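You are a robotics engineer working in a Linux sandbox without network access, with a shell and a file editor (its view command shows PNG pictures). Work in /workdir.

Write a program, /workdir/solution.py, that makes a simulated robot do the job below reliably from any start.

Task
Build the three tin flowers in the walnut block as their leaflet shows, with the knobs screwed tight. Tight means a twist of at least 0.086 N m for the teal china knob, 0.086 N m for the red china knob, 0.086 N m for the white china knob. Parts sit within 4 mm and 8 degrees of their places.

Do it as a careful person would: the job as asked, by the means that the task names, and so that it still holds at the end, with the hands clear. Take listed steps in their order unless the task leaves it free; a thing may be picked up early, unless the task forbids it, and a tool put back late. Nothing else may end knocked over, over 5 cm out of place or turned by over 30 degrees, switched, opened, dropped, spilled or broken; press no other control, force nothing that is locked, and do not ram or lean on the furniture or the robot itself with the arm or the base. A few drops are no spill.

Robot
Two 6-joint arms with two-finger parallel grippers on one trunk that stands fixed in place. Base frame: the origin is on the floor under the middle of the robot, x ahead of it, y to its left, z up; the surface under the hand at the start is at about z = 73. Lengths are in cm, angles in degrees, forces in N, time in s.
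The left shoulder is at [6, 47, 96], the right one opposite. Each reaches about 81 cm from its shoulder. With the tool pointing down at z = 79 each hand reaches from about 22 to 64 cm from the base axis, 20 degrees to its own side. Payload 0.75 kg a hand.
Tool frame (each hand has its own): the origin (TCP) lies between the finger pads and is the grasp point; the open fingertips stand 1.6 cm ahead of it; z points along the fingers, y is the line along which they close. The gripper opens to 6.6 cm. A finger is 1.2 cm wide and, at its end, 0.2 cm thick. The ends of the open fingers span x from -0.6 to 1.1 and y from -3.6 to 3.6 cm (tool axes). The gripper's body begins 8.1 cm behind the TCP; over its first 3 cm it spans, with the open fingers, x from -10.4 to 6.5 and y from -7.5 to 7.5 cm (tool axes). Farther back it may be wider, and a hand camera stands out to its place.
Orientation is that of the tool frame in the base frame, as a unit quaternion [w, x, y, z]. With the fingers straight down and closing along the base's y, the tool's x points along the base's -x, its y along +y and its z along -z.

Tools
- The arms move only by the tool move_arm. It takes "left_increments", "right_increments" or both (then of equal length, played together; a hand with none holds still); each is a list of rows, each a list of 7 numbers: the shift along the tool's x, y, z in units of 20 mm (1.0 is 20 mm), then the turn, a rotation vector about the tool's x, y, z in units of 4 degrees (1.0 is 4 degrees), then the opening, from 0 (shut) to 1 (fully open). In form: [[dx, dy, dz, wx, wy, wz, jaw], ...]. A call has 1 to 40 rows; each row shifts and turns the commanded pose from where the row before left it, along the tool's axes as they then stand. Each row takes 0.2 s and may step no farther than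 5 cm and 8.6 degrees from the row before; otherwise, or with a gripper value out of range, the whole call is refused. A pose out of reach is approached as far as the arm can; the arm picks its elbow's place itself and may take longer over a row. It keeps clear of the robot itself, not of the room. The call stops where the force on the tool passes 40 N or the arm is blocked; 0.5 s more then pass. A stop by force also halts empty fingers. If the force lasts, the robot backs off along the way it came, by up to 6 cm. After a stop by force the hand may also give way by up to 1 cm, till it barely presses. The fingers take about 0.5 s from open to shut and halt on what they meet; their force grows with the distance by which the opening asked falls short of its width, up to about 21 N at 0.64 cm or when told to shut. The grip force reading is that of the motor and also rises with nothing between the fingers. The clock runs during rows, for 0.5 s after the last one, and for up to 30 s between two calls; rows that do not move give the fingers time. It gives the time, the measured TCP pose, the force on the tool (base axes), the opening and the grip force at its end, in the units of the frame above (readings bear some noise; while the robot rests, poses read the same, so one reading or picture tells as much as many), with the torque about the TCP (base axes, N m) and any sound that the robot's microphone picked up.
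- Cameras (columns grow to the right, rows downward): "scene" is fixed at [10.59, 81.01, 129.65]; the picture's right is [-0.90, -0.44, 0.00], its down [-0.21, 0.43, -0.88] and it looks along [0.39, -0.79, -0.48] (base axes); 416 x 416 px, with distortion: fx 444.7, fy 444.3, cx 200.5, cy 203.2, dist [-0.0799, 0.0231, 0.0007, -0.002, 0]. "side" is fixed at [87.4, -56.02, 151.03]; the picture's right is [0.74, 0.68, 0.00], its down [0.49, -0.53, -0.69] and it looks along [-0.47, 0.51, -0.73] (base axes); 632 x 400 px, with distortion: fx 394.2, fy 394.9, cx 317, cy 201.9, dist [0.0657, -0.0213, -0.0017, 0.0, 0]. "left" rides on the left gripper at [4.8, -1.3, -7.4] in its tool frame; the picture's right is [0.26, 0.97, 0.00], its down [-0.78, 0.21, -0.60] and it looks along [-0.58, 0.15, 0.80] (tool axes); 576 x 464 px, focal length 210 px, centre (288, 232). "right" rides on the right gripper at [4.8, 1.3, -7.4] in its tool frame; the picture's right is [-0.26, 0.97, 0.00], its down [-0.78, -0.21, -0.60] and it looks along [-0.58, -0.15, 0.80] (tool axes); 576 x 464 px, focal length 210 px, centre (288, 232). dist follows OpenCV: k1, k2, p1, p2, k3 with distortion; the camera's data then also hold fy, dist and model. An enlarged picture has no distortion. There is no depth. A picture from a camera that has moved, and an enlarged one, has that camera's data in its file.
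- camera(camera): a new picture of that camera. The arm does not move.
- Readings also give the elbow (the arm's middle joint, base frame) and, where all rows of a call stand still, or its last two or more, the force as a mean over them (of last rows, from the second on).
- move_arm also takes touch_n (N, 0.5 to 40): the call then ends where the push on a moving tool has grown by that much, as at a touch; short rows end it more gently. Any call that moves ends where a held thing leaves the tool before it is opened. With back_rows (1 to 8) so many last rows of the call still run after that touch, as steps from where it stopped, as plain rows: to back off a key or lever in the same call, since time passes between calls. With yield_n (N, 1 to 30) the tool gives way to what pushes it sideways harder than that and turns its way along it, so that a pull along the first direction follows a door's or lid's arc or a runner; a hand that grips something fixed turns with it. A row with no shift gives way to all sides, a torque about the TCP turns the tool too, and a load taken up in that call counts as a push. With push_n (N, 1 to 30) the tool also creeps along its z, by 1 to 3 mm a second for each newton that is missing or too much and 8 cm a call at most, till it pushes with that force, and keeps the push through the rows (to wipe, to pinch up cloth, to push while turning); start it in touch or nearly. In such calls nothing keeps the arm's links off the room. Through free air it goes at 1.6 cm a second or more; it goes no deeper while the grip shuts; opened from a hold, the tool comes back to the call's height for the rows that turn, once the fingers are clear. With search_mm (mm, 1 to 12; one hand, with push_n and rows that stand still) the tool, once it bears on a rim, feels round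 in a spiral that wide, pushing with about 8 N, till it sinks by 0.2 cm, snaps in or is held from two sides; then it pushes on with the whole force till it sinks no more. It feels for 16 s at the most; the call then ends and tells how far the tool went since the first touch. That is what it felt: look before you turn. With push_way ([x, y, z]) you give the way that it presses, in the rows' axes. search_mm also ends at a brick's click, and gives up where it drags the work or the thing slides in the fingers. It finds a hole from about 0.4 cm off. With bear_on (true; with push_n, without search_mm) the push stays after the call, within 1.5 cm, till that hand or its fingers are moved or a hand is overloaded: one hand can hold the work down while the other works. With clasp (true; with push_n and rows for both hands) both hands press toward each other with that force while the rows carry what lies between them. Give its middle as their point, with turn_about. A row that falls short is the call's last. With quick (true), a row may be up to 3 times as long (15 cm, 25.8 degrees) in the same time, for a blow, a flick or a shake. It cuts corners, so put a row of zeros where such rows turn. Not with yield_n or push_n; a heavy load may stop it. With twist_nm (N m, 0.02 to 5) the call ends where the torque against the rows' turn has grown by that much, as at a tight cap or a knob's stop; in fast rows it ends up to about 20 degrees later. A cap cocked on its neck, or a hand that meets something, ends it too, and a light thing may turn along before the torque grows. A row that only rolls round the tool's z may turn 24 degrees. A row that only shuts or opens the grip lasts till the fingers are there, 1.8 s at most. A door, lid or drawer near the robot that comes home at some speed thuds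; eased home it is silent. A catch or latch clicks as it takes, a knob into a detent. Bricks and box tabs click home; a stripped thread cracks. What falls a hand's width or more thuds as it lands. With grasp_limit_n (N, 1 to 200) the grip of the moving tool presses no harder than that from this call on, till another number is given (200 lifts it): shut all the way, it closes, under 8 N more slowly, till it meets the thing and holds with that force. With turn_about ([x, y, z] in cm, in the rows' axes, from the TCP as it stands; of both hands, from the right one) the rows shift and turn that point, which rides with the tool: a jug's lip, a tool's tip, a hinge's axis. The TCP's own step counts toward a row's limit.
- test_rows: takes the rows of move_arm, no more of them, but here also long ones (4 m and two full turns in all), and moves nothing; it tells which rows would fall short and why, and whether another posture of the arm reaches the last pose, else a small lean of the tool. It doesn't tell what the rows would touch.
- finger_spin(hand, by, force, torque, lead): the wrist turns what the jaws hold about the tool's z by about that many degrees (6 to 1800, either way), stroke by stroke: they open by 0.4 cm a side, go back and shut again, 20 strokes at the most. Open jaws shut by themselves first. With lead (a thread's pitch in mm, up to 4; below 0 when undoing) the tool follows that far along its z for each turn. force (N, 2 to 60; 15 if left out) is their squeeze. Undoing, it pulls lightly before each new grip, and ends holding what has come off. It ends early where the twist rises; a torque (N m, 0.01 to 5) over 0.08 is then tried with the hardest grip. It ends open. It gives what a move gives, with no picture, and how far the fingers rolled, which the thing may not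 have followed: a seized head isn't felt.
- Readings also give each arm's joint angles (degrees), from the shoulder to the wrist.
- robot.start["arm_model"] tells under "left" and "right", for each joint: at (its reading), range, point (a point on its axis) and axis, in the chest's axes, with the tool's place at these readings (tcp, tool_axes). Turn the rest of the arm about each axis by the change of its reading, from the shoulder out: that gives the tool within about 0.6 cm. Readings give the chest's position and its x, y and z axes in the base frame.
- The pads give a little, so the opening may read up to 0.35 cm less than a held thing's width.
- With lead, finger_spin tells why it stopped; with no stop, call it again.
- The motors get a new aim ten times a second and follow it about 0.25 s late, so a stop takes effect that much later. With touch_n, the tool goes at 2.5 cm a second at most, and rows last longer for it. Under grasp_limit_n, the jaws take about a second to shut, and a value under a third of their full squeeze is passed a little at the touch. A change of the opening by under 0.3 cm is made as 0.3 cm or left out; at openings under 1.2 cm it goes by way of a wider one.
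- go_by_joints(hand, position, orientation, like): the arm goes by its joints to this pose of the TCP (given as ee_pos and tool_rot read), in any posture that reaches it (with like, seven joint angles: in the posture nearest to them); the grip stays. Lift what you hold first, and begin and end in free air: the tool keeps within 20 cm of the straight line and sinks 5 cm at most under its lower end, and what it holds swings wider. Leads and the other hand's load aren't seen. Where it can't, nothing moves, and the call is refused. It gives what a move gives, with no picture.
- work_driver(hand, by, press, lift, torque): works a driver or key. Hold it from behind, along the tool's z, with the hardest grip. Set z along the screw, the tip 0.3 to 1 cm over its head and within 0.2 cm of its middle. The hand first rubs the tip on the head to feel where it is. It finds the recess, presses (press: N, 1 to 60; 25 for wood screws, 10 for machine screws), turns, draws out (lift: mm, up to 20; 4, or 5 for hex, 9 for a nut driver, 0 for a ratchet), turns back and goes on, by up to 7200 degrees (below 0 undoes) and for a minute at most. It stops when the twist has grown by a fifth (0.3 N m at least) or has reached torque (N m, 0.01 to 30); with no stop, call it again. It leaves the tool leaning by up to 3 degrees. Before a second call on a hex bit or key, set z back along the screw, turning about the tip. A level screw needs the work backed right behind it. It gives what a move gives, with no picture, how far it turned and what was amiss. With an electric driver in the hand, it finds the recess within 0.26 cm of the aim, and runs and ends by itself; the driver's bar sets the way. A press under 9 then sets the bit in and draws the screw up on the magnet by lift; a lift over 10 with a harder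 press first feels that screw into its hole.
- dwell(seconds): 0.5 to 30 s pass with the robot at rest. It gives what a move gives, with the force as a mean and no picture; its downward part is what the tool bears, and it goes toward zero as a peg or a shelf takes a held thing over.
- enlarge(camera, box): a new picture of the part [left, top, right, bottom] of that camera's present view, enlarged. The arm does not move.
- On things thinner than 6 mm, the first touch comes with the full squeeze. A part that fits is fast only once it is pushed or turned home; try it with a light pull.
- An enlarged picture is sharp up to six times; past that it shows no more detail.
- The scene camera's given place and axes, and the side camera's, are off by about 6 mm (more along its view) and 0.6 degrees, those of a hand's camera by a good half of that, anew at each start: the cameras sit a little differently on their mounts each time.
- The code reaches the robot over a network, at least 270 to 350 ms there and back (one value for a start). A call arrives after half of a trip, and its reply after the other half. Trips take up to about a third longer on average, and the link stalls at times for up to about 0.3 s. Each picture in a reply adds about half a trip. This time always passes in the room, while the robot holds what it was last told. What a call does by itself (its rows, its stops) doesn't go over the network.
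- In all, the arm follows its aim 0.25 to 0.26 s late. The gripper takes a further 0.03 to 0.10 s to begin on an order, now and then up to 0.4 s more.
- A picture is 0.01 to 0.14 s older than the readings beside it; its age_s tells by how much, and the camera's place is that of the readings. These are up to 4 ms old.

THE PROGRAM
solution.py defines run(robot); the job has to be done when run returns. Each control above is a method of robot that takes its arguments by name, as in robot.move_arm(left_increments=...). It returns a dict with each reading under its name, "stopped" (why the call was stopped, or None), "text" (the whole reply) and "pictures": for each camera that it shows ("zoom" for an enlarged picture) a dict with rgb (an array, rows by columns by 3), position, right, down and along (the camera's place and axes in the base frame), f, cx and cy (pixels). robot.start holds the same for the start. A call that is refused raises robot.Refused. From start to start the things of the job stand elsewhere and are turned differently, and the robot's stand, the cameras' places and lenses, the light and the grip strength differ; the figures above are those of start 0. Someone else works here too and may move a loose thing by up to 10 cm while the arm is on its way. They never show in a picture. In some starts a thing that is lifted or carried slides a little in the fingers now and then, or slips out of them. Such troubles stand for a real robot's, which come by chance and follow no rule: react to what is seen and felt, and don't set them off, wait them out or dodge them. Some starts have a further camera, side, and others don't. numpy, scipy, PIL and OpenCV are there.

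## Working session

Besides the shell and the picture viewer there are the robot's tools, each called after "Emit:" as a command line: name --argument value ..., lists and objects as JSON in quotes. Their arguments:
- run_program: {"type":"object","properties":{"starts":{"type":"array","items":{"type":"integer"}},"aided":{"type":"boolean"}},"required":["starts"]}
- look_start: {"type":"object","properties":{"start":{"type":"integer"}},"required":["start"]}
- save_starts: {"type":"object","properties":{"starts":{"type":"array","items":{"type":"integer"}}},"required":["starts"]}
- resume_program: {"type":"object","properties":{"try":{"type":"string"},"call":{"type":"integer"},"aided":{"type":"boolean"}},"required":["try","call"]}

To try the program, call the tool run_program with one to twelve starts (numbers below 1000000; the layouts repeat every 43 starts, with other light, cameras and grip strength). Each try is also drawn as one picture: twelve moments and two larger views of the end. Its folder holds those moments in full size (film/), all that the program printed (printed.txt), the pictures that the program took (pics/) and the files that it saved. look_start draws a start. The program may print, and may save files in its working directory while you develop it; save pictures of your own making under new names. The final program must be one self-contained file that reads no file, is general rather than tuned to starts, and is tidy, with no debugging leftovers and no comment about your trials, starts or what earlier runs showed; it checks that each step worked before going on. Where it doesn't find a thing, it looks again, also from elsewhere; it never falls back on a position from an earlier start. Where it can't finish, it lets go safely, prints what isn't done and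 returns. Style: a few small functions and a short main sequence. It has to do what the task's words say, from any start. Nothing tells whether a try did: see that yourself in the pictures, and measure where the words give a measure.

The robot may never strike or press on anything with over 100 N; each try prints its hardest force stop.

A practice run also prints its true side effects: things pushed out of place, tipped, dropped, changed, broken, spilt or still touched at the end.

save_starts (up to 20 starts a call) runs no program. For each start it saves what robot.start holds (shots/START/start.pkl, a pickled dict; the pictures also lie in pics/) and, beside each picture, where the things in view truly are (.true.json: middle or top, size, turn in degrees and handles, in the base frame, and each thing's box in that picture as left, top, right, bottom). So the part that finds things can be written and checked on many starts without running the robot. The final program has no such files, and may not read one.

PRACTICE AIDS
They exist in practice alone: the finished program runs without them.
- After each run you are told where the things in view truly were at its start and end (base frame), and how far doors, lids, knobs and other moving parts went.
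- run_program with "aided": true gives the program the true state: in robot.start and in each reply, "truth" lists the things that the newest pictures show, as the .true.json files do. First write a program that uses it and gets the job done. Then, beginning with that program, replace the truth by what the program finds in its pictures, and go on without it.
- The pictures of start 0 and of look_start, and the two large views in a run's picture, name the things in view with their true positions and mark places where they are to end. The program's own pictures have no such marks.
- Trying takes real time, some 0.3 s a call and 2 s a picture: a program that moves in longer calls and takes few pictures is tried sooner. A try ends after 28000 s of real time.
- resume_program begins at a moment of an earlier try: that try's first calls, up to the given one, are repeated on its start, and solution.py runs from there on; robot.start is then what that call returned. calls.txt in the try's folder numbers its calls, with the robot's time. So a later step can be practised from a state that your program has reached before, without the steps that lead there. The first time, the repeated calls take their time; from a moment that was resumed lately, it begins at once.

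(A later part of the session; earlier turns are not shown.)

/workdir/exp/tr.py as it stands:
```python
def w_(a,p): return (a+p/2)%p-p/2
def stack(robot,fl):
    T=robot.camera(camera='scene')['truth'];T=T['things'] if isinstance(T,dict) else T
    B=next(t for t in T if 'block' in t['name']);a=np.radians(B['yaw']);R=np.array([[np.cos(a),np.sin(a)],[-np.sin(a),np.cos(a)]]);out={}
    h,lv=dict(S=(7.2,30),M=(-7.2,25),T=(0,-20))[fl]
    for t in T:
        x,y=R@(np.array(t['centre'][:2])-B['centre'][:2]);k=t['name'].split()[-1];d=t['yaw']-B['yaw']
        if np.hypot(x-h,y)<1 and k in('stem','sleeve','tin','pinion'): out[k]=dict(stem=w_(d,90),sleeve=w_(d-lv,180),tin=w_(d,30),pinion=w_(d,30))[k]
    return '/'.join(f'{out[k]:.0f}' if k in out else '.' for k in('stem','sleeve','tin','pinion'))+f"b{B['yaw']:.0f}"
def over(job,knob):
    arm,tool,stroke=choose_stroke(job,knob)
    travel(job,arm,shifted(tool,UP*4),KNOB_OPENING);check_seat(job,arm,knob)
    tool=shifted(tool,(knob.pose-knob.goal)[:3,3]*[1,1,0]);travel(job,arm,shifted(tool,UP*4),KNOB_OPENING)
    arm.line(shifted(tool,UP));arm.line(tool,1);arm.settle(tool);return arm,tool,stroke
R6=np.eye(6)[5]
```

```bash
cd /workdir; cat src/k_skills.py
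```

```text
# ---------------------------------------------------------------- measuring at close range

def measure_load(arm, view, spread):
    """Correct the pose of the held part in the hand, also if it has swung, spun or slid between the pads."""
    shape, pads, before = arm.part.shape, arm.pose @ frame(PAD), arm.pose @ arm.load
    swings = pads @ frame(rotation=euler("Y", np.arange(-60, 61, 10))) @ inverse(pads)
    slides = frame(np.outer(np.arange(-3, 1.1, 0.5), UP)) if shape.height > 3 else SPINS[[1, 2, -1, -2]]
    pose, share = fit(shape, before, [view], spread, pads)
    for _ in range(2):
        if share < 0.68:
            wider = best_fit(shape, [*swings @ pose, *pose @ slides], [view], [0.3, 0.1, 0.3, 3, 5, 8], pads)[0]
            wider = fit(shape, wider, [view], spread, pads)
            pose, share = wider if share_of(wider) > share + 0.06 else (pose, share)
    note("   held", arm.part.name, share, off(before, pose), views=[view], fits=[(shape, pose)])
    if share < 0.58:
        raise Trouble(f"the {arm.part.name} does not lie in the hand as it should")
    arm.load = inverse(arm.pose) @ (most_like(pose @ SPINS, before) if shape in ROUND else pose)


def measure_base(job, base, view, slack, load=()):
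    """Correct the pose of the block or of a stem, which may be off by about this slack."""
    if base is job.block:
        starts, spread, others = [base.pose], [slack, slack, 0.01, 0.01, 0.01, 5 * slack], job.solids(base)
    else:
        starts, spread = [base.pose, base.goal], [slack, slack, 0.01, 0.2, 0.2, 0.01]
        others = job.near(base.goal[:3, 3], base)
    pose, share = best_fit(base.shape, starts, [view], spread, others=[*others, *load])
    if share < 0.65:
        starts = shifted(starts[-1], grid(*[np.array([-2.5, 0, 2.5]) * slack] * 2, [0]).reshape(-1, 3))
        pose, share = best_fit(base.shape, [pose, *starts], [view], spread, others=[*others, *load])
    note("   base", base.name, share, off(base.pose, pose), views=[view], fits=[(base.shape, pose)])
    if share < 0.47:
        raise Trouble(f"the {base.name} is not where it should be")
    job.update(base, pose)


def inspect(job, part, views):
    """Measure how a part sits on its base; it counts as mounted only if the views show it there."""
    others = job.near(part.goal[:3, 3], part)
    if part.base is job.block:
        spread, starts = [0.07, 0.07, 0.2, 0.3, 0.3, 0.01], [part.goal]
    else:
        spread, starts = [0.07, 0.07, 0.15, 1, 1, 7], part.goal @ SPINS[:len(SPINS) // symmetry(part.shape)]
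    if part.shape is KNOB:
        starts = np.r_[starts, shifted(starts, -UP * THREAD)]
    pose, share = best_fit(part.shape, starts, views, spread, others=others)
    part.mounted = share > 0.55
    if part.mounted:
        job.update(part, pose)
    note("   sits", part.name, share, part.mounted and misfit(part), views=views, fits=[(part.shape, pose)])
    return part.mounted


def misfit(part):
    """How high a mounted part is over its seat, and by what angle it is turned from it."""
    error = inverse(part.goal) @ part.pose
    return error[2, 3], 0 if part.shape in ROUND else wrap(heading_of(error[:3, 0]), 360 / part.shape.fold)


def check_seat(job, arm, part):
    """Inspect a part from where the hand is, and from elsewhere if it does not show."""
    if not inspect(job, part, [zoom(arm, apply(part.goal, part.shape.corners), 1.5)]):
        if not inspect(job, part, look_at(job, part.shape, part.goal, 2)):
            raise Trouble(f"the {part.name} is not on its seat")


# ---------------------------------------------------------------- taking up and setting down

def close_on(arm, tool, part, hold):
    """From a little way back, bring the open fingers to a pose and shut them on a part, at one of its holds."""
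    thickness = HOLDS[part.shape][hold][1]
    arm.line(backed(tool, 1.5))
    arm.line(tool, 1)
    arm.settle(tool, PAD)
    note("   at", apply(arm.pose, PAD) - apply(tool, PAD))
    if part.shape is PINION and hold == 0:  # its hub is short: close in over the teeth, then sink onto them
        arm.grip(thickness + 0.3)
        arm.line(shifted(tool, -0.5 * part.pose[:3, 2]), 0.3, free=False)
        note("   sunk", apply(arm.pose, PAD) - apply(tool, PAD), arm.width)
    arm.grip(0)
    arm.grip(0)
    note("   width", arm.width)
    if not -0.6 < arm.width - thickness < 0.3:
        raise Trouble("the fingers did not close on the part as they should")


def let_go(arm, opening):
    """Open the fingers and draw them back."""
    arm.part = None
    arm.grip(opening)
    arm.line(within_reach(arm, backed(arm.pose, 4)))


def pick(job, arm, part, index):
    """Take a loose part up with one of its grasps."""
    grasps, openings, _ = grasps_of(part.shape)
    opening, tool = openings[index[0], 0, 0], part.pose @ grasps[index]
    note("pick", part.name, arm.side, part.pose[:3, 3], "tilt", tilt_of(part.pose), "lean", LEANS[index[1]], "az", HEADINGS[index[2]])
    travel(job, arm, backed(off_ground(tool, opening), 4), opening)
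    views = [zoom(arm, apply(part.pose, part.shape.corners), 1.2)]
    others = job.near(part.pose[:3, 3], part) + [(RACK, frame())]
    pose, share = fit_lying(part.shape, part.pose, views, others, 0.25)
    note("   seen", share, off(part.pose, pose), views=views, fits=[(part.shape, pose)])
    if share < 0.45:
        raise Trouble(f"the {part.name} is not where it was")
    part.pose = pose
    tool = off_ground(most_like(pose @ SPINS @ grasps[index], tool), opening)
    close_on(arm, tool, part, index[0])
    arm.part, arm.load, arm.opening = part, inverse(arm.pose) @ pose, opening
    arm.line(shifted(arm.pose, UP * 3), 1)
    measure_load(arm, zoom(arm, apply(arm.pose @ arm.load, part.shape.corners), 0.8), [0.15, 0.1, 0.1, 1.5, 2, 5])
    rise = (arm.pose @ arm.load - pose)[2, 3]
    if rise < 1.8 and tilt_of(pose) < 5:
        arm.line(shifted(arm.pose, UP * -rise), 1, free=False)
        let_go(arm, opening)
        raise Trouble(f"the {part.name} slides in the fingers")


def free_spot(job, part, arms):
    """A spot with room around it, well away from the table's edges, and handy for these arms."""
    spots = GROUND[::3, ::3].reshape(-1, 3)
    inland = (TABLE_SIDES - np.c_[spots[:, :2], -spots[:, :2]]).min(1) > 5.5 + part.shape.height
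    spots = spots[inland & (room(spots, [(MAT_RIM, frame())]) > 4) & (spots[:, 0] < 14) & (spots[:, 1] > -46)]
    space = room(spots, job.solids(part) + job.fixtures + job.reserved)
    costs = (7.5 - space).clip(0) ** 2 / 3 + 0.03 * length(spots - part.pose[:3, 3])
    for arm in arms:
        costs += (np.abs(length((spots - apply(arm.base, arm.shoulder))[:, :2]) - 43) - 7).clip(0) ** 2 / 60
    return spots[costs.argmin()] + UP * floor(spots[costs.argmin()])


def set_down(job, arm, spot):
    """Put the held part down at a spot: upright if the arm can, else so that it will be easier to take up."""
    part, poses = arm.part, resting(arm.part.shape, arm.load, spot)
    tools = poses @ inverse(arm.load)
    outward = poses[..., :3, 2] @ unit((spot - apply(arm.base, arm.shoulder)) * [1, 1, 0])
    costs = handling(arm, tools, arm.opening, job.obstacles()) + untidiness(part.shape, LEANS[:, None]) + 2 * outward
    turning = np.abs(arm.solve(tools)[..., 5] - arm.joints[5]) / 400
    index = cheapest([(arm, costs + turning)])[1]
    note("set down", part.name, spot, LEANS[index[0]], costs[index])
    tool = off_ground(tools[index], arm.opening)
    travel(job, arm, shifted(tool, UP * 2))
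    arm.line(shifted(tool, UP * -0.1), 0.5, free=False)
    part.pose = arm.pose @ arm.load
    part.pose = frame([*part.pose[:2, 3], poses[index][2, 3] - 0.05], poses[index][:3, :3])
    let_go(arm, arm.opening)
    return LEANS[index[0]] == 0


def picking(job, part):
    """For each arm, the cost of taking a part up with each of its grasps."""
    grasps, openings, costs = grasps_of(part.shape)
    tree = job.obstacles(part)
    return {arm: handling(arm, part.pose @ grasps, openings, tree) + costs for arm in job.arms}


def staging(job, part, arm, spot):
    """For each grasp, the cost of setting a part down at a spot."""
    grasps, openings, _ = grasps_of(part.shape)
    costs = handling(arm, frame(spot) @ grasps, openings, job.obstacles(part)).min(2, keepdims=True)
    return np.min([np.roll(costs, round(tilt / 7.5), 1) + untidiness(part.shape, tilt) for tilt in LEANS], 0)


def shift_part(job, part, options):
    """Move a part by the cheapest of these options: an arm and a spot, with the cost of each grasp."""
    (arm, spot), index = cheapest(options)
    pick(job, arm, part, index)
    if not set_down(job, arm, spot) and not examine(job, part):
        raise Trouble(f"the {part.name} is not where it was set down")


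# ---------------------------------------------------------------- bringing the block within reach

FINGERTIP = np.array([0.63, 0, 1.67])
PRESS = 1.1  # how far below the block's top the fingertips are aimed, so that they bear on it
# Tool poses in the block's frame, with the fingertips at the mouths of two neighbouring holes.
PINCHES = frame(grid([-3.6, 3.6], [0], [3.8]), pointing(np.array([[-90], [90]]), [20, 30, 40])) @ frame(-FINGERTIP)
PINCH_COSTS = np.array([3, 0, 0])  # by lean: at the greater ones, the fingertips' corners find the holes more easily


def working_place(job):
    """A place for the block, across the near side of the mat, where each stem lies straight under one of the hands."""
    x, y, _ = np.mean([apply(arm.base, arm.shoulder) for arm in job.arms], 0)
    yaw = 90 * np.sign(job.block.pose[1, 0] + 1e-9)
    return frame([max(x + 26, 5.7 - MAT_SIDES[0]), y - 3, 0], yawed(yaw))


def in_the_way(job, place):
    """A part that lies where the block is to pass or to stand; None if there is none."""
    for part in job.parts:
        if part.pose is not None and not part.mounted:
            corners = apply(part.pose, part.shape.corners)
            if room(corners, job.reserved).min() < 1.5 or room(corners, [(BLOCK, place)]).min() < 3:
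                return part


def pinch_holes(arm, tool):
    """Press the fingertips into two holes of the block and shut them; True if they have a hold."""
    arm.line(shifted(tool, UP * 0.8))
    arm.settle(shifted(tool, UP * 0.8), FINGERTIP)
    arm.line(shifted(tool, UP * -PRESS), 0.3, free=False)
    arm.grip(0)
    note("   pinch", arm.width, apply(arm.pose, FINGERTIP) - apply(tool, FINGERTIP))
    return 5 < arm.width < 6.3


def slide_block(job, arm, pinch, place):
    """Slide the pinched block toward a place, a little at a time, for as long as the fingertips stay in its holes."""
    poses, seated = between(job.block.pose, place, 0.8, 2), apply(arm.pose, FINGERTIP)[2]
    for stretch in np.array_split(poses, len(poses) // 3 + 1):
        try:
            arm.follow(arm.solve(shifted(stretch @ pinch, UP * -PRESS)), free=False)
        except Trouble:
            note("   slipped")
            return
        reached = arm.pose @ inverse(pinch)
        job.update(job.block, frame(reached[:3, 3] * [1, 1, 0], yawed(heading_of(reached[:3, 0]))))
        note("   dragged", off(stretch[-1], reached), arm.width, apply(arm.pose, FINGERTIP)[2] - seated)
        if apply(arm.pose, FINGERTIP)[2] > seated + 0.25 or arm.width < 5:
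            return


def drag_block(job, place):
    """Pinch the block by two of its holes, and slide it as far toward a place as one arm can."""
    start, path, tree = job.block.pose, between(job.block.pose, place, 2, 6), job.obstacles(job.block)
    way = [backed(start @ PINCHES, 4), start @ PINCHES] + [pose @ PINCHES for pose in path]
    short = np.linspace(20, 0, len(path)).reshape(-1, 1, 1, 1) + PINCH_COSTS
    arm, (last, *index) = cheapest((arm, effort(arm, way, 6.6, tree)[2:] + short) for arm in job.arms)
    pinch = PINCHES[tuple(index)]
    note("drag", arm.side, last, len(path), index)
    travel(job, arm, shifted(start @ pinch, UP * 4), 6.6)
    measure_base(job, job.block, zoom(arm, [apply(start @ pinch, FINGERTIP)], 7), 0.3)
    if pinch_holes(arm, job.block.pose @ pinch):
        slide_block(job, arm, pinch, path[last])
    arm.grip(6.6)
    arm.line(within_reach(arm, shifted(arm.pose, UP * 7)))
    measure_base(job, job.block, snap(arm), 0.5)
    if length(apply(job.block.pose, BLOCK.corners) - apply(start, BLOCK.corners)).max() < 1.5:
        arm.mishaps += [start @ pinch] * 2


def bring_block(job):
    place = working_place(job)
    for _ in range(30):
        if length(apply(job.block.pose, BLOCK.corners) - apply(place, BLOCK.corners)).max() < 2.2:
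            job.reserved = []
            return
        job.reserved = [(BLOCK, pose) for pose in (job.block.pose, *between(job.block.pose, place, 3, 10))]
        part = in_the_way(job, place)
        if part is None:
            drag_block(job, place)
            continue
        spots = {arm: free_spot(job, part, [arm]) for arm in job.arms}
        shift_part(job, part, [((arm, spots[arm]), costs + staging(job, part, arm, spots[arm]))
                               for arm, costs in picking(job, part).items()])
    raise Trouble("the block does not get to its place")


# ---------------------------------------------------------------- mounting a part

def by_symmetry(shape, costs):
    """The least of the costs of all grasps that hold a part alike."""
    return np.tile(costs.reshape(*costs.shape[:2], symmetry(shape), -1).min(2), symmetry(shape))


def ways_to_fetch(job, part, mounts):
    """Options for a loose part, with each grasp's cost: an arm, and a spot to set it down at first, or None."""
    grasps, openings, unwilling = grasps_of(part.shape)
    picks, tree = picking(job, part), job.obstacles(part)
    options = [((arm, None), picks[arm] + mounts[arm]) for arm in job.arms]
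    if min(costs.min() for _, costs in options) > 2.5:
        for arm in job.arms:
            for taker in job.arms:
                if np.isfinite(picks[arm].min() + mounts[taker].min()):
                    spot = free_spot(job, part, [arm, taker])
                    onward = (handling(taker, frame(spot) @ grasps, openings, tree) + unwilling + mounts[taker]).min()
                    options.append(((arm, spot), picks[arm] + staging(job, part, arm, spot) + onward + 1.5))
    note("fetch", part.name, [(arm.side, spot is None, costs.min()) for (arm, spot), costs in options], [m.min() for m in mounts.values()])
    return options


def fetch(job, part):
    """Get a part, or a like one, into a hand that can mount it, by way of a free spot if it must be gripped anew."""
    grasps, openings, _ = grasps_of(part.shape)
    tree = job.obstacles(part)
    mounts = {arm: by_symmetry(part.shape, mounting(arm, part, part.goal @ grasps, openings, tree).min(0))
              for arm in job.arms}
    alike = [other for other in job.parts if (other.shape, other.paint) == (part.shape, part.paint)]
    for _ in range(5):
        ways = {other: ways_to_fetch(job, other, mounts) for other in alike
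                if other.pose is not None and not other.mounted}
        if not ways:
            raise Trouble(f"the {part.name} is not in sight")
        best = min(ways, key=lambda other: min(costs.min() for _, costs in ways[other]))
        part.pose, best.pose = best.pose, part.pose
        (arm, spot), index = cheapest(ways[best])
        if spot is None:
            pick(job, arm, part, index)
            return arm
        shift_part(job, part, ways[best])
    raise Trouble(f"the {part.name} cannot be brought into a good grasp")


def choose_seat(job, arm):
    """The handiest turn at which the held part sits right: its seat so turned, and the height of letting go."""
    part = arm.part
    spins = SPINS if part.shape in ROUND else SPINS[::len(SPINS) // part.shape.fold]
    tools = part.goal @ spins @ inverse(arm.load)
    costs = mounting(arm, part, tools, arm.opening, job.obstacles())
    level, spin = cheapest([(arm, costs + np.abs(arm.solve(tools)[:, 5] - arm.joints[5]) / 600)])[1]
    note("   seat", costs[level, spin], "release", release_heights(part)[level], "heading", heading_of(-tools[spin, :3, 0]))
    return part.seat @ spins[spin], release_heights(part)[level]


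def over_seat(arm, seat, height):
    """The tool pose at which the held part is at a height over its seat."""
    return arm.part.base.pose @ seat @ frame(UP * height) @ inverse(arm.load)


def line_up(job, arm):
    """With the held part standing off its base, measure where both truly are; True if the part is upright."""
    part, held = arm.part, arm.pose @ arm.load
    view = zoom(arm, np.r_[apply(held, part.shape.corners), apply(part.goal, [[0, 0, 0], [0, 0, part.entry]])], 1.2)
    measure_load(arm, view, [0.1, 0.05, 0.05, 1, 1.5, 3])
    held = arm.pose @ arm.load
    measure_base(job, part.base, view, 0.15, [(part.shape, held)])
    return tilt_of(held) < 7


def lifts_flower(job, arm):
    """Lift the held knob a little; True if the flower rises with it, as it does once the thread has caught."""
    pressed = arm.pose
    arm.line(shifted(pressed, UP * 1.2))
    rise = (arm.pose - pressed)[2, 3]
    tin = next(part for part in job.parts if part.base is arm.part.base and part.shape is TIN)
    views, others = [zoom(arm, apply(tin.pose, TIN.corners), 2)], [(KNOB, arm.pose @ arm.load)]
    stayed, risen = (fit(TIN, shifted(tin.pose, UP * z), views, [0.15, 0.15, 0.15, 2, 2, 4], others=others)
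                     for z in (0, rise))
    note("   lifts?", rise, stayed[1], risen[1], off(tin.pose, stayed[0]), off(tin.pose, risen[0]), views=views, fits=[(TIN, max(stayed, risen, key=share_of)[0])])
    return max(stayed, risen, key=share_of)[0][2, 3] > tin.pose[2, 3] + rise / 2


def press_on(arm, tool):
    """Press the held part lightly on past a tool pose, at which it meets its base; True if it goes on."""
    foot = arm.load[:3, 3]
    arm.line(shifted(tool, UP * 1.5))
    arm.line(shifted(tool, UP * 0.5))
    arm.settle(shifted(tool, UP * 0.5), foot)
    note("   above", apply(arm.pose, foot) - apply(tool, foot))
    for depth in (0.8, 1.2):
        arm.line(shifted(tool, UP * -depth), 0.3, free=False)
        sunk = (apply(tool, foot) - apply(arm.pose, foot))[2]
        note("   engage", apply(arm.pose, foot) - apply(tool, foot), arm.reply[arm.side + "_force"], arm.width)
        if sunk > min(0.62 * depth, 0.75 * arm.part.entry):
            return True
        if sunk < 0.25:
            break
    return False


def lead_down(arm, seat, height):
    """Lead the held part down to a height over its seat; True if the hand got there without being held back."""
    tool = over_seat(arm, seat, height - 0.1)
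    arm.line(tool, 0.6, free=False)
    lag = apply(arm.pose, arm.load[:3, 3]) - apply(tool, arm.load[:3, 3])
    note("   home", lag, arm.reply[arm.side + "_force"], arm.width, arm.joints)
    return length(lag[:2]) < 0.6 and lag[2] < 1.1


def engage(job, arm, seat, height):
    """Bring the held part onto its base and down to a height over its seat; if it does not go, lift it off."""
    part, tool = arm.part, over_seat(arm, seat, arm.part.entry)
    went_on = press_on(arm, tool)
    if not went_on and part.shape is KNOB:
        went_on = lifts_flower(job, arm)
    if went_on and (lead_down(arm, seat, height) or part.base is not job.block):
        return True
    arm.mishaps.append(tool)
    arm.line(shifted(tool, UP * 2), 1)
    return False


def leave(job, arm):
    """Let go of the held part at its seat, and check that it is there."""
    part = arm.part
    part.pose, part.mounted = part.goal, True
    let_go(arm, arm.opening)
    check_seat(job, arm, part)


def mount(job, arm):
    """Lead the held part into its hole or over its stem."""
    for _ in range(7):
        seat, height = choose_seat(job, arm)
        travel(job, arm, stand_off(over_seat(arm, seat, arm.part.entry)))
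        if line_up(job, arm) and engage(job, arm, seat, height):
            return leave(job, arm)
    raise Trouble(f"the {arm.part.name} does not go on")


def adjust(job, part):
    """Grip a mounted part again, if an arm can, to turn it right and press it home."""
    grasps, openings, unwilling = grasps_of(part.shape)
    tools, tree = part.pose @ grasps, job.obstacles(part)
    way = [tools, backed(tools, 1.5), backed(tools, 4)]
    options = [(arm, effort(arm, way, openings, tree)[-1] + unwilling) for arm in job.arms]
    note("adjust", part.name, [costs.min() for _, costs in options])
    if min(costs.min() for _, costs in options) < 9:
        arm, index = cheapest(options)
        arm.opening = openings[index[0], 0, 0]
        travel(job, arm, backed(tools[index], 4), arm.opening)
        check_seat(job, arm, part)
        close_on(arm, most_like(part.pose @ SPINS @ grasps[index], tools[index]), part, index[0])
        arm.part, arm.load = part, inverse(arm.pose) @ part.pose
        spin = heading_of((inverse(part.goal) @ part.pose)[:3, 0]) - misfit(part)[1]
        lead_down(arm, part.seat @ frame(rotation=yawed(spin)), 0)
        leave(job, arm)


def add_part(job, part):
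    if not part.mounted:
        mount(job, fetch(job, part))
    for _ in range(2):
        height, angle = misfit(part)
        if height > 0.35 or abs(angle) > 3:
            adjust(job, part)
```

```bash
cd /workdir; cat src/h_plan.py src/m_main.py
```

```text
# ---------------------------------------------------------------- keeping clear of things

def hand_points():
    """Points over the hand, denser toward the tips; the way that each goes as the jaws open, and its safety margin."""
    counts = 170, 170, 280
    points = np.concatenate([spread_out(shape.skin, count, 4.7 - shape.skin[:, 2])
                             for shape, count in zip((*FINGERS, GRIPPER), counts)])
    opens = np.repeat([[0, 0.5, 0], [0, -0.5, 0], [0, 0, 0]], counts, 0)
    return points, opens, np.repeat([0.16, 0.16, 0.45], counts) - 0.07 * points[:, 2]


HAND, OPENS, MARGINS = hand_points()
DECK_EDGE = 18.5, 84  # x and z, in the robot's frame, of the top front edge of what the arms stand on


def hand_at(tools, opening):
    return apply(tools, HAND + np.multiply.outer(opening, OPENS))


def gaps(points, tree, most):
    """How far these points are from the obstacles and from the ground, which may be brushed."""
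    return np.minimum(tree.query(points, distance_upper_bound=most)[0], points[..., 2] - floor(points) + 0.45)


def clearance(arm, joints, opening, tree, most=3):
    """The least gap that hand and forearm leave to the obstacles and the robot's deck, at each of these joints."""
    tools, elbows = arm.tool(joints), apply(arm.base, arm.elbow(joints + arm.offsets))
    forearm = np.linspace(apply(tools, [0, 0, -arm.hand]), elbows, 9)[1:6]
    deck = length((hand_at(arm.forward(joints), opening)[..., ::2] - DECK_EDGE).clip(0)).min(-1) - 0.5
    hand = (gaps(hand_at(tools, opening), tree, most) - MARGINS).min(-1)
    return np.min([hand, gaps(forearm, tree, 8).min(0) - 4.5, deck], 0)


def squeeze(gap, ample):
    """A cost that grows from 0 to 1 as a gap shrinks from ample to nothing, and is infinite beyond that."""
    return np.where(gap > 0, (1 - np.minimum(gap / ample, 1)) ** 2, np.inf)


def effort(arm, way, opening, tree):
    """How awkward it is to take the tool up to each pose of a way, for many ways at once; infinite where it can't."""
    lean = 180 - tilt_of(way[0])
    worst, costs = np.where(lean < 55, 0.0, np.inf), []
    for tools in way:
        left = np.isfinite(worst)
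        joints, openings = arm.solve(tools[left]), np.broadcast_to(opening, left.shape)[left]
        cost = 1.5 * squeeze(arm.slack(joints), 12) + 2 * squeeze(joints[:, 2] - arm.LIMITS[0, 2], 23)
        for mishap in arm.mishaps:
            cost += 1.2 * (length(apply(tools[left], np.eye(3) * 6) - apply(mishap, np.eye(3) * 6)).max(-1) < 4)
        able = np.isfinite(cost)
        cost[able] += 4 * squeeze(clearance(arm, joints[able], openings[able], tree), 0.9)
        worst[left] = np.maximum(worst[left], cost)
        costs.append(worst + (lean / 35) ** 2)
    return np.array(costs)


def cheapest(options):
    """From pairs of a choice and an array of costs: the choice and the index of the least cost."""
    choice, costs = min(options, key=lambda option: option[1].min())
    if np.isinf(costs.min()):
        raise Trouble("no arm gets there without touching something")
    return choice, np.unravel_index(costs.argmin(), costs.shape)


def within_reach(arm, pose):
    """This pose, drawn toward the shoulder as far as it takes to reach it."""
    inward = unit((apply(arm.base, arm.shoulder) - pose[:3, 3]) * [1, 1, 0])
    poses = shifted(pose, np.arange(0, 20, 0.25)[:, None] * inward)
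    return poses[np.argmax(arm.solve(poses)[:, 2] > arm.LIMITS[0, 2] - 2)]


def route(arm, goal, opening, tree):
    """Joint readings that lead up, across and down to a goal, as low as the obstacles allow."""
    def gap(path):
        least = clearance(arm, path, opening, tree, 4)
        if arm.part:
            least = np.minimum(least, gaps(apply(arm.tool(path) @ arm.load, arm.part.shape.corners), tree, 4).min(-1))
        return least

    def stairs(pose, rise):
        path = arm.solve(np.r_[[pose], between(pose, within_reach(arm, shifted(pose, UP * rise)), 1.5)])
        spare = gap(path)
        return path, spare.min() - min(spare[0], 1) + 0.4

    rises, trials = (0, 3, 6, 10, 15, 21), []
    ups, downs = ({rise: stairs(pose, rise) for rise in rises} for pose in (arm.pose, goal))
    for first, last in sorted(((first, last) for first in rises for last in rises), key=sum):
        (up, spare_up), (down, spare_down) = ups[first], downs[last]
        across = arm.sweep(up[-1], down[-1])
        spare = min(spare_up, spare_down, gap(np.linspace(up[-1], down[-1], 3 * len(across))).min() - 1.5)
        legs = [up[1::2], [up[-1]] * 2] * bool(first) + [across] + [[down[-1]] * 2, down[::2][::-1]] * bool(last)
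        trials.append((spare, np.concatenate(legs)))
        if spare > 0:
            break
    return max(trials, key=lambda trial: trial[0])[1]


# ---------------------------------------------------------------- choosing a grasp

PAD = np.array([0.27, 0, 1.2])  # the point between the pads that is brought to a part's axis
LEANS, HEADINGS = np.arange(-180, 180, 7.5), np.arange(0, 360, 15)
SPINS = frame(rotation=yawed(HEADINGS))
# Where each part may be gripped: the height on its axis, its thickness there, and how unwillingly.
HOLDS = {SLEEVE: [(1.75, 1.6, 0)], TIN: [(1.0, 5.7, 0)], PINION: [(1.3, 1.6, 0), (0.3, 2.75, 8)],
         KNOB: [(1.35, 2.6, 0)], SHORT_SPINDLE: [(2.4, 1.85, 0)], LONG_SPINDLE: [(5.6, 1.85, 0), (4.0, 1.85, 0.3)],
         SHORT_STEM: [(5.3, 0.6, 0)], MIDDLE_STEM: [(6.3, 0.6, 0), (8.5, 0.6, 1)],
         TALL_STEM: [(7.5, 0.6, 0), (11.5, 0.6, 1.5)]}
ROUND = KNOB, SHORT_SPINDLE, LONG_SPINDLE  # these sit right at any turn


def symmetry(shape):
    """From how many of the headings a part is gripped alike."""
    return 12 if shape in ROUND else shape.fold


@lru_cache(None)
def grasps_of(shape):
    """Tool poses in a part's frame by hold, lean and heading; the openings for them, and what each costs."""
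    height, thickness, cost = np.array(HOLDS[shape]).T[..., None, None]
    grasps = frame(height[..., None] * UP, pointing(HEADINGS, LEANS[:, None])) @ frame(-PAD)
    sector = grasps[:, :, :len(HEADINGS) // symmetry(shape)]
    hands = np.concatenate([hand_at(backed(sector, back), thickness + 1) for back in range(4)], -2)
    wings = np.r_[shape.skin[length(shape.skin[:, :2]) > max(thickness.max() / 2 + 0.2, 1.2)], [UP * 99]]
    body, wings = (cKDTree(skin).query(hands, distance_upper_bound=1.2)[0].min(-1) for skin in (shape.skin, wings))
    cost = cost + 4 * squeeze(body - 0.2, 0.28) + 3 * squeeze(wings, 1.1)
    return grasps, np.clip(thickness + 1.2, 2.6, 6.6), np.tile(cost, symmetry(shape))


def off_ground(tools, opening):
    """These tool poses, raised a little where the fingertips would touch the ground."""
    hand = hand_at(tools, opening)
    return shifted(tools, UP * np.clip(0.15 - (hand[..., 2] - floor(hand)).min(-1, keepdims=True), 0, 0.35))


def backed(tools, distance):
    return tools @ frame(-UP * distance)


def handling(arm, tools, opening, tree):
    """The effort of taking a part up, or of setting it down, with the tool at these poses."""
    clear = off_ground(tools, opening)
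    way = [clear, backed(clear, 1.5), backed(clear, 4), shifted(clear, UP * 3)]
    return effort(arm, way, opening, tree)[-1] + 12 * tools[..., 2, 1] ** 2 + 4 * (clear - tools)[..., 2, 3]


def stand_off(tools):
    """A pose over these from which the camera sees both the part in the hand and the place under it."""
    ahead = -unit(tools[..., :3, 0] * [1, 1, 0]) * (3.2 + 8 * tools[..., 2:3, 0])
    return shifted(tools, UP * 3.5 + ahead)


def release_heights(part):
    """Heights over its seat at which a part may be let go."""
    return np.linspace(max(part.entry - 1.2, 0), 0, int(part.entry / 1.5) + 1)


def mounting(arm, part, tools, opening, tree):
    """The effort of leading a part to its seat, where the tool has these poses, for each height of letting go."""
    heights = release_heights(part)
    way = [shifted(tools, UP * part.entry), stand_off(shifted(tools, UP * part.entry))]
    costs = effort(arm, way + [shifted(tools, UP * height) for height in heights], opening, tree)[2:]
    if part.base.shape is BLOCK:
        costs += 4 * (tools[..., 2, 0] > 0.2)  # leaning back, the camera does not see a stem's foot
    return (costs.T + heights * (0.6 if part.shape in ROUND else 1.5 if part.shape is SLEEVE else 2.5)).T


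def untidiness(shape, tilts):
    """How unwillingly a part is set down at these tilts."""
    falls = (LYING in shape.rests) & (np.abs(tilts) != 90)
    return np.where(tilts == 0, 0, 6 + np.abs(tilts) / 15 + 6 * falls)


def resting(shape, load, spot):
    """Poses of a held part on the ground at a spot, by its tilt between the pads (LEANS) and its turn (HEADINGS)."""
    axis = unit(load[1, :3] * [1, 1, 0])
    poses = SPINS @ frame(rotation=np.array([[turn(axis * tilt)] for tilt in LEANS])) @ frame(-shape.middle)
    return shifted(poses, spot + UP * (0.05 - apply(poses, shape.corners)[..., 2].min(-1, keepdims=True)))


# ---------------------------------------------------------------- main sequence

def build(job, part):
    """Mount a part, and screw it tight if it is a knob. A bare block that was moved meanwhile is brought back first."""
    if not any(other.mounted for other in job.parts):
        bring_block(job)
    add_part(job, part)
    if part.shape is KNOB:
        screw(job, part)
        square_up(job, part)
    part.done = True


def free_hand(job, arm):
    """Set down what a hand still holds; if it has lost a part, see whether that fell onto its seat."""
    part = arm.part
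    if part and arm.width > 0.2 and not part.mounted:
        near_base = length((arm.pose @ arm.load - part.goal)[:2, 3]) < 1
        rise = (part.goal - arm.pose @ arm.load)[2, 3] + part.entry + 1.5 if near_base else 3
        arm.line(within_reach(arm, shifted(arm.pose, UP * max(rise, 1))), 1)
        set_down(job, arm, free_spot(job, part, [arm]))
    else:
        let_go(arm, min(arm.width + 1.2, 6.6))
        if part:
            inspect(job, part, look_at(job, part.shape, part.goal, 2))


def recover(job):
    """Free the hands, and look over the table again."""
    for arm in [arm for arm in job.arms if not arm.parked]:
        arm.mishaps += [arm.pose] * 2
        free_hand(job, arm)
    survey(job)


def persist(job, step, *arguments):
    """Do a step; after any trouble, recover and try once more."""
    for arm in job.arms:
        arm.mishaps.clear()
    for attempt in range(7):
        try:
            if attempt and job.fixtures:
                recover(job)
            return step(job, *arguments)
        except job.troubles as trouble:
            print("Trouble:", trouble)
            note("TROUBLE", trouble, [(arm.side, arm.joints, arm.width) for arm in job.arms if not arm.parked])
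    raise Trouble("a step failed again and again")


def withdraw(job):
    """Set down whatever is still held, or else let go of it, and take both hands clear."""
    for arm in job.arms:
        with suppress(*job.troubles):
            if arm.part:
                free_hand(job, arm)
        with suppress(*job.troubles):
            if arm.part:
                let_go(arm, arm.opening)
    for arm in job.arms * 3:
        with suppress(*job.troubles):
            park(job, [arm])


def run(robot):
    job = Job(robot)
    try:
        persist(job, survey)
        persist(job, bring_block)
        for part in job.parts:
            persist(job, build, part)
    except Trouble as trouble:
        print(f"Stopped, because {trouble}. Not done:", ", ".join(part.name for part in job.parts if not part.done))
    withdraw(job)
```

```bash
cd /workdir; cat src/l_screw.py src/i_survey.py
```

```text
# ---------------------------------------------------------------- screwing a knob tight

KNOB_GRIP, KNOB_OPENING = 2.2, 3.4  # the TCP's height over a knob that has just caught its thread; the open jaws' width
TWIST = 0.15  # N m beyond the wrist's own friction, well over the 0.086 that count as tight
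ROLL = np.eye(6)[5]  # of the joints, the one that rolls the tool


def choose_stroke(job, knob):
    """The arm and the tool pose over a knob from which the wrist can roll far, and by what angle."""
    tools, rolls = frame(apply(knob.goal, UP * KNOB_GRIP), pointing(HEADINGS)), np.arange(0, 151, 7.5)[:, None]
    way, tree, options = [shifted(tools, UP * 4), *tools @ frame(rotation=yawed(rolls))], job.obstacles(knob), []
    for arm in job.arms:
        costs = effort(arm, way, KNOB_OPENING, tree)[1:] + 150 / (rolls + 1e-3)
        options.append((arm, np.where(arm.solve(tools)[:, 5] + rolls < arm.LIMITS[1, 5] - 5, costs, np.inf)))
    arm, (roll, heading) = cheapest(options)
    note("stroke", knob.name, arm.side, HEADINGS[heading], rolls[roll], [costs.min() for _, costs in options])
    return arm, tools[heading], rolls[roll, 0]


def straddle(job, arm, knob, tool):
    """Look just where a knob is, and lower the open jaws around it; gives the tool pose so corrected."""
    travel(job, arm, shifted(tool, UP * 4), KNOB_OPENING)
    check_seat(job, arm, knob)
    tool = shifted(tool, (knob.pose - knob.goal)[:3, 3] * [1, 1, 0])
    travel(job, arm, shifted(tool, UP * 4), KNOB_OPENING)
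    arm.line(shifted(tool, UP))
    arm.line(tool, 1)
    arm.settle(tool)
    return tool


def screw(job, knob):
    """Turn a knob stroke by stroke, till two strokes running are stopped by its twist."""
    arm, tool, stroke = choose_stroke(job, knob)
    tool, stops = straddle(job, arm, knob, tool), 0
    for _ in range(int(3000 / stroke)):
        start = arm.aim.copy()
        arm.grip(0, start + ROLL * stroke, twist_nm=TWIST)
        stops = stops + 1 if arm.reply["stopped"] else 0
        note("   turn", _, stops, arm.joints[5] - start[5], arm.reply[arm.side + "_torque"][2], arm.width, arm.pose[:3, 3] - tool[:3, 3])
        if stops == 2 or arm.width < 2:
            break
        arm.grip(KNOB_OPENING, start)
        arm.settle(tool, within=0.13)
    let_go(arm, KNOB_OPENING)
    check_seat(job, arm, knob)
    if stops < 2 or misfit(knob)[0] > 0.3 - THREAD:
        raise Trouble(f"the {knob.name} is not screwed down")


def turned_by(job, parts):
    """The greatest angle by which one of these mounted parts is seen to be turned from its seat."""
    for part in parts:
        views, others = look_at(job, *part.solid, 2 if part.shape is SLEEVE else 1), job.near(part.goal[:3, 3], part)
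        starts = part.pose @ frame(rotation=yawed(np.array([8, 0, -8, -16, -24])))
        part.pose = best_fit(part.shape, starts, views, [0.1, 0.1, 0.1, 1, 1, 4], others=others)[0]
        note("   turned", part.name, misfit(part)[1], views=views, fits=[part.solid])
    return max(abs(misfit(part)[1]) for part in parts)


def nudge(job, knob, parts):
    """Turn a tight flower by its knob, within the play of its stem, so that these parts come nearer their seats."""
    arm, tool, stroke = choose_stroke(job, knob)
    roll = np.clip(0.6 * sum(misfit(part)[1] for part in parts), -9, 9)
    straddle(job, arm, knob, tool @ frame(rotation=yawed(stroke / 2)))
    arm.grip(0)
    arm.send(arm.aim + np.linspace(0, ROLL * roll, 10), twist_nm=TWIST / 2)
    note("   squared", roll, arm.reply["stopped"])
    let_go(arm, KNOB_OPENING)


def reset(job, knob, parts):
    """Ease a knob off, turn these parts under it right, and screw it tight again."""
    arm, tool, stroke = choose_stroke(job, knob)
    tool = straddle(job, arm, knob, tool @ frame(rotation=yawed(stroke)))
    for _ in range(int(100 / stroke) + 1):
        start = arm.aim.copy()
        arm.grip(0, start - ROLL * min(stroke, 100))
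        arm.grip(KNOB_OPENING, start)
        arm.settle(tool, within=0.13)
    let_go(arm, KNOB_OPENING)
    for part in parts:
        if turned_by(job, [part]) > 4:
            adjust(job, part)
    screw(job, knob)


def square_up(job, knob):
    """See to it that the leaves and the tin under a tight knob are turned as the leaflet has them."""
    parts = [part for part in job.parts if part.base is knob.base and part.shape in (SLEEVE, TIN)]
    for part in parts:
        part.lead = 0
    angle = turned_by(job, parts)
    for remedy, limit in (nudge, 4), (reset, 6.5), (nudge, 5.5), (nudge, 7), (reset, 7), (nudge, 7), (nudge, 7):
        if angle > limit:
            remedy(job, knob, parts)
            angle = turned_by(job, parts)
    if angle > 8:
        print(f"Not done: the parts under the {knob.name} are turned too far")


# ---------------------------------------------------------------- the job

# From the leaflet: the hole along the block, the stem, the leaves' turn, the spindle, and the tin's and knob's paints.
FLOWERS = {"short": (7.2, SHORT_STEM, 30, None, "brass", "white"),
           "middle": (-7.2, MIDDLE_STEM, 25, SHORT_SPINDLE, "copper", "teal"),
           "tall": (0, TALL_STEM, -20, LONG_SPINDLE, "silver", "red")}
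RACK_SLOTS = [frame([12, y, 0], yawed(-90)) for y in (18, 24.5, 31)]
THREAD = 0.6  # how far a knob goes down from where its thread catches
# A knob's many strokes drag the parts under it round a little, so they are set this far ahead of their places.
LEADS = {"short": 12, "middle": 5.5, "tall": 6}


class Part:
    """A thing of the job: where it is, and its seat in the frame of its base, the block or a stem."""

    def __init__(self, name, shape, paint, base=None, place=(0, 0, 0), yaw=0, lead=0):
        self.name, self.shape, self.paint, self.base = name, shape, paint, base
        self.place, self.yaw, self.lead = place, yaw, lead
        self.pose, self.mounted, self.done = None, False, False

    @property
    def seat(self):
        return frame(self.place, yawed(self.yaw + self.lead))

    @property
    def goal(self):
        return self.base.pose @ self.seat

    @property
    def entry(self):
        """How high over its seat it first meets its base."""
        return self.base.shape.height - self.seat[2, 3]

    @property
    def solid(self):
        return self.shape, self.pose


def list_parts(block):
    """The parts in the leaflet's order: stems, sleeves, spindles, tins, pinions, knobs."""
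    flowers = []
    for name, (hole, stem_shape, leaves, spindle, tin, knob) in FLOWERS.items():
        stem, lead = Part(f"{name} stem", stem_shape, "brass", block, (hole, 0, 1.6)), LEADS[name]
        bloom = 5.4 + (spindle.height if spindle else 0)
        flowers.append([stem, Part(f"{name} flower's leaf sleeve", SLEEVE, "green", stem, UP * 3.2, leaves, lead),
                        spindle and Part(f"{name} flower's spindle", spindle, "green", stem, UP * 5.4),
                        Part(f"{tin} tin", TIN, tin, stem, UP * bloom, 0, lead),
                        Part(f"{name} flower's pinion", PINION, "dark", stem, UP * (bloom + 0.2), 9, lead),
                        Part(f"{knob} knob", KNOB, knob, stem, UP * (bloom + 1.4 + THREAD))])
    return [part for step in zip(*flowers) for part in step if part]


class Job:
    """The arms, and what is known of the things on the table."""

    def __init__(self, robot):
        self.robot, self.arms = robot, [Arm(robot, "left"), Arm(robot, "right")]
        self.troubles = Trouble, robot.Refused, ValueError  # the last: too little was seen to compute with
        self.block = Part("block", BLOCK, "walnut")
        self.parts, self.fixtures, self.reserved, self.surveys = list_parts(self.block), [], [], 0

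    def solids(self, *but):
        """All things whose place is known, but for these and for what the hands hold."""
        left_out = [*but, *(arm.part for arm in self.arms)]
        return [part.solid for part in (self.block, *self.parts) if part.pose is not None and part not in left_out]

    def obstacles(self, *but):
        return cKDTree(skin_of(self.solids(*but) + self.fixtures + [(MAT_RIM, frame())]))

    def near(self, point, *but):
        """The things that may hide something at this point."""
        return [solid for solid in self.solids(*but) if room(point, [solid]) < 8]

    def update(self, base, pose):
        """Take note of a new pose of the block or a stem, and of all that is mounted on it."""
        for part in self.parts:
            if part.base is base and part.mounted:
                self.update(part, pose @ inverse(base.pose) @ part.pose)
        base.pose = pose


# ---------------------------------------------------------------- moving about

# For the left arm, in the robot's frame: x, y, z, heading and lean.
LOOKOUTS = [(30, 15, 104, 0, 0), (44, 8, 98, -10, 20), (34, 16, 98, -50, -15), (42, 14, 101, -45, 8),
            (38, 26, 98, -90, 12), (40, 32, 103, -150, -5), (55, 39, 99, -126, 23), (57, 45, 103, -110, -2),
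            (36, 46, 99, -56, 23), (30, 36, 98, -20, -5), (46, 24, 99, 10, 12), (55, 27, 99, 67, 3),
            (44, 36, 103, 60, -5)]
PARKED = 26, 42, 104, 0, 0


def joints_at(arm, x, y, z, heading, lean):
    return arm.backward(frame([x, arm.sign * y, z], pointing(arm.sign * heading, lean)))


def visit(arm, joints):
    """Go straight by the joints, high over everything."""
    arm.follow(arm.sweep(arm.joints, joints))


def park(job, arms):
    for arm in arms:
        if not arm.parked:
            arm.follow(route(arm, arm.tool(joints_at(arm, *PARKED)), arm.width, job.obstacles()))
            arm.parked = True


def travel(job, arm, goal, opening=None):
    """Take a hand over everything to a pose, with the other arm out of the way."""
    park(job, [other for other in job.arms if other is not arm])
    arm.parked = False
    if opening:
        arm.jaw = min(opening / 6.6, 1)
    arm.follow(route(arm, goal, max(arm.width, arm.jaw * 6.6), job.obstacles()))


# ---------------------------------------------------------------- looking over the table

def look_around(job):
    """Pictures from all lookouts, which lie a little differently each time."""
    views, shift = [], np.array([-1.5, 2, 0, 9, 0]) * (0, 1, -0.6)[job.surveys % 3]
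    job.surveys += 1
    for arm in job.arms:
        for lookout in LOOKOUTS:
            visit(arm, joints_at(arm, *(lookout + shift)))
            views.append(snap(arm))
        visit(arm, joints_at(arm, *PARKED))
        arm.parked = True
    return views


def look_closer(job, views, spots):
    """Enlarged pictures of these spots, each from the lookouts that showed it best."""
    choices, closer = [best_views(views, spot + AROUND) for spot in spots], []
    for arm in job.arms:
        for view in views:
            mine = [spot for spot, chosen in zip(spots, choices) if view in chosen and view.arm is arm]
            if mine:
                visit(arm, view.joints)
                closer += [zoom(arm, spot + AROUND, 1.5) for spot in mine]
        visit(arm, joints_at(arm, *PARKED))
    return closer


def look_at(job, shape, pose, count):
    """Enlarged pictures of where a solid should be, from so many different sides."""
    aimed = frame(apply(pose, shape.middle), pointing(HEADINGS, np.array([[-10], [5], [20]])))
    tools, tree, views = aimed @ frame([[[[5.6, 0, -7]]], [[[8, 0, -10.5]]]]), job.obstacles(), []
    costs = {arm: effort(arm, [tools], 6.6, tree)[0] + np.reshape([0, 0.5], (2, 1, 1)) for arm in job.arms}
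    for _ in range(count):
        arm, index = cheapest((arm, cost + arm.parked) for arm, cost in costs.items())
        travel(job, arm, tools[index], 6.6)
        views.append(zoom(arm, apply(pose, shape.corners), 2.5))
        for cost in costs.values():
            cost += 5 * np.clip(1 - np.abs(wrap(HEADINGS - HEADINGS[index[2]])) / 100, 0, 1)
    return views


def free_ground(job):
    """Mask of the ground that nothing known stands on."""
    return (room(GROUND, job.fixtures + job.solids()) > 0.7) & (GROUND[..., 0] < 30)


def find_block(job, views):
    found = locate(views, "walnut", [BLOCK], room(GROUND, job.fixtures) > 0.7, [])
    if not found:
        raise Trouble("the block is not in sight")
    job.update(job.block, plate_in_front(views, found[0][1]))


def find_racked(views, stems):
    """Give each of these stems the pose in the rack, if any, at which the views show it."""
    heights = np.arange(3.5, 17, 0.25)
    for slot in RACK_SLOTS:
        rod = evidence(views, "brass", apply(slot, np.outer(heights, UP))) > 0
        for stem in stems:
            if np.mean(rod == (heights < stem.shape.height)) > 0.87:
                seen_in = best_views(views, apply(slot, stem.shape.corners))
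                pose, share = fit(stem.shape, slot, seen_in, [0.1, 0.1, 0.02, 0.5, 0.5, 2], others=[(RACK, frame())])
                stem.pose = pose if share > 0.3 else stem.pose


def find_loose(job, views, parts):
    """Give each of these parts the pose, if any, at which the views show it lying about."""
    for paint in ("green", "copper", "brass", "silver", "red", "teal", "white", "dark"):
        wanted = [part for part in parts if part.paint == paint and part.pose is None]
        if wanted:
            for shape, pose in locate(views, paint, [part.shape for part in wanted], free_ground(job), job.solids()):
                next(part for part in wanted if part.shape is shape and part.pose is None).pose = pose


def examine(job, part):
    """Look at a part that does not stand upright from all round, to tell just how it lies; False if it is not there."""
    views, supposed = look_at(job, *part.solid, 3), part.pose
    region = length((GROUND - apply(supposed, part.shape.middle))[..., :2]) < part.shape.radius + 3
    found = locate(views, part.paint, [part.shape], region, job.solids(part))
    if found:
        part.pose = found[0][1]
        if part.shape in (SHORT_SPINDLE, LONG_SPINDLE) and tilt_of(part.pose) > 45:
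            part.pose = countersink_down(views, *part.solid)
    note("examine", part.name, bool(found), tilt_of(part.pose), off(supposed, part.pose), views=views, fits=[part.solid])
    return bool(found)


def survey(job):
    """Look over the whole table, and find the block and all that is not mounted yet."""
    if job.fixtures:
        park(job, job.arms)
    views, loose = look_around(job), [part for part in job.parts if not part.mounted]
    if not job.fixtures:
        for arm in job.arms:
            arm.cast = mat_colour([view.rgb for view in views if view.arm is arm])
        calibrate(job.arms, views)
        job.fixtures = [(RACK, frame()), (LEAFLET, find_leaflet(views))]
    for part in loose:
        part.pose = None
    find_block(job, views)
    find_racked(views, [part for part in loose if part.base is job.block])
    views += look_closer(job, views, peaks(painted(views, "any", GROUND).clip(0) * free_ground(job)))
    find_loose(job, views, loose)
    note("surveyed", survey_views=views, job=job)
    for part in loose:
        if part.pose is not None and tilt_of(part.pose) > 5:
            examine(job, part)
```

```bash
cd /workdir; cat runs/044_start216/log.txt | cut -c1-210 | sed -n '/\[240\]/,$p' | head -10; grep -n checkpoint runs/044_start216/log.txt; cat tmp/tr.py; cat tmp/jl.py; cat tmp/ed.py
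```

```text
[240]    engage [ 0.01  0.07 -0.79] (-0.10 -2.90 -0.10) 0.48 
[241]    home [ 0.08 -0.11  0.16] (12.20 -23.00 6.50) 0.48 [-61.84  50.2   51.42   3.74  76.45 111.15] 
[244]    sits tall stem 0.73 (-0.08 -0.00)  #24
[244] == checkpoint tall stem cpu 65 t 459.7 
[244] fetch short flower's leaf sleeve ((left True 0.07) (right True inf)) (0.00 0.73) 
[244] fetch middle flower's leaf sleeve ((left True 0.06) (right True inf)) (0.00 0.73) 
[244] fetch tall flower's leaf sleeve ((left True 0.06) (right True inf)) (0.00 0.73) 
[244] pick short flower's leaf sleeve left [-1.99 33.42  0.01] tilt 0.02 lean 0.00 az 0 
[247]    seen 0.81 d[ 0.12 -0.08 -0.  ] r[ 0.  0. -0.]  #25
[249]    at [-0.02 -0.04 -0.05] 
3:[143] == checkpoint survey cpu 47 t 248.6 
21:[172] == checkpoint block cpu 50 t 306.2 
40:[202] == checkpoint short stem cpu 53 t 367.6 
54:[223] == checkpoint middle stem cpu 58 t 413.1 
68:[244] == checkpoint tall stem cpu 65 t 459.7 
84:[265] == checkpoint short flower's leaf sleeve cpu 71 t 511.2 
107:[300] == checkpoint middle flower's leaf sleeve cpu 81 t 591.9 
121:[323] == checkpoint tall flower's leaf sleeve cpu 85 t 641.8 
135:[349] == checkpoint middle flower's spindle cpu 88 t 703.3 
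149:[373] == checkpoint tall flower's spindle cpu 92 t 752.5 
163:[395] == checkpoint brass tin cpu 95 t 805.6 
177:[417] == checkpoint copper tin cpu 99 t 851.6 
191:[441] == checkpoint silver tin cpu 102 t 898.5 
208:[464] == checkpoint short flower's pinion cpu 108 t 948.2 
224:[484] == checkpoint middle flower's pinion cpu 113 t 991.4 
239:[511] == checkpoint tall flower's pinion cpu 120 t 1048.4 
359:[813] == checkpoint white knob cpu 149 t 1771.2 
394:[886] == checkpoint teal knob cpu 155 t 2030.4 
440:[976] == checkpoint red knob cpu 168 t 2345.8 
import pickle,sys,numpy as np
def truths(run):
    f=open(f'/workdir/runs/{run}/truth.pkl','rb');out=[]
    while 1:
        try: n,T=pickle.load(f);out.append((n,T['things'] if isinstance(T,dict) else T))
        except EOFError: return out
def w(a,p): return (a+p/2)%p-p/2
def stack(T,B):
    a=np.radians(B['yaw']);R=np.array([[np.cos(a),np.sin(a)],[-np.sin(a),np.cos(a)]]);out={}
    for t in T:
        x,y=R@(np.array(t['centre'][:2])-B['centre'][:2])
        for nm,h,lv in(('S',7.2,30),('M',-7.2,25),('T',0,-20)):
            if np.hypot(x-h,y)<1 and t is not B and 'block' not in t['name']:
                k=t['name'].split()[-1];d=t['yaw']-B['yaw']
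                if k in('stem','sleeve','tin','pinion'): out[nm+k[:3]]=dict(stem=w(d,90),sleeve=w(d-lv,180),tin=w(d,30),pinion=w(d,30))[k]
    return out
if __name__=='__main__':
    fl=sys.argv[1]
    for run in sys.argv[2:]:
        print(run);B=None;last=None;st={}
        for n,T in truths(run):
            B=next((t for t in T if 'block' in t['name']),B)
            if B is None: continue
            st.update({k:v for k,v in stack(T,B).items() if k[0]==fl})
            s=' '.join(f'{st[fl+k]:3.0f}' if fl+k in st else '  .' for k in('ste','sle','tin','pin'))
            if s!=last: print(f'[{n}]',s,end=' |');last=s
        print()
from dat import *
import off as _o
G=_o.__dict__
exec(open('/workdir/exp/dbg.py').read(),G);globals().update({k:v for k,v in G.items() if not k.startswith('__')})
np.set_printoptions(precision=1,suppress=True,linewidth=220,floatmode='fixed',sign=' ')
def cps(run): return {l.split('checkpoint ')[1].split(' cpu')[0]:int(l[1:l.index(']')]) for f in('printed.txt','log.txt') if os.path.exists(f'/workdir/runs/{run}/{f}') for l in open(f'/workdir/runs/{run}/{f}') if '== checkpoint' in l}
def jobat(run,name): return restore(None,run,cps(run)[name])
def vload(job,run,n):
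    D=pickle.load(open(f'/workdir/runs/{run}/v{n:03d}.pkl','rb'));d=D['v'];v=View.__new__(View);v.__dict__.update(d);v.rgb=cv2.imdecode(d['png'],1);v.arm=job.arms[d['side']=='right'];v.place();return v,[(G[s],p) for s,p in D['fits']]
def sub(f,*pairs):
    f='/workdir/'+f;s=open(f).read()
    for a,b in zip(pairs[::2],pairs[1::2]):
        assert s.count(a)==1,(f,a,s.count(a))
        s=s.replace(a,b)
    open(f,'w').write(s)
def cut(f,a,b,new):
    f='/workdir/'+f;s=open(f).read();i=s.index(a);j=s.index(b,i+1) if b else len(s)
    open(f,'w').write(s[:i]+new+s[j:])
```

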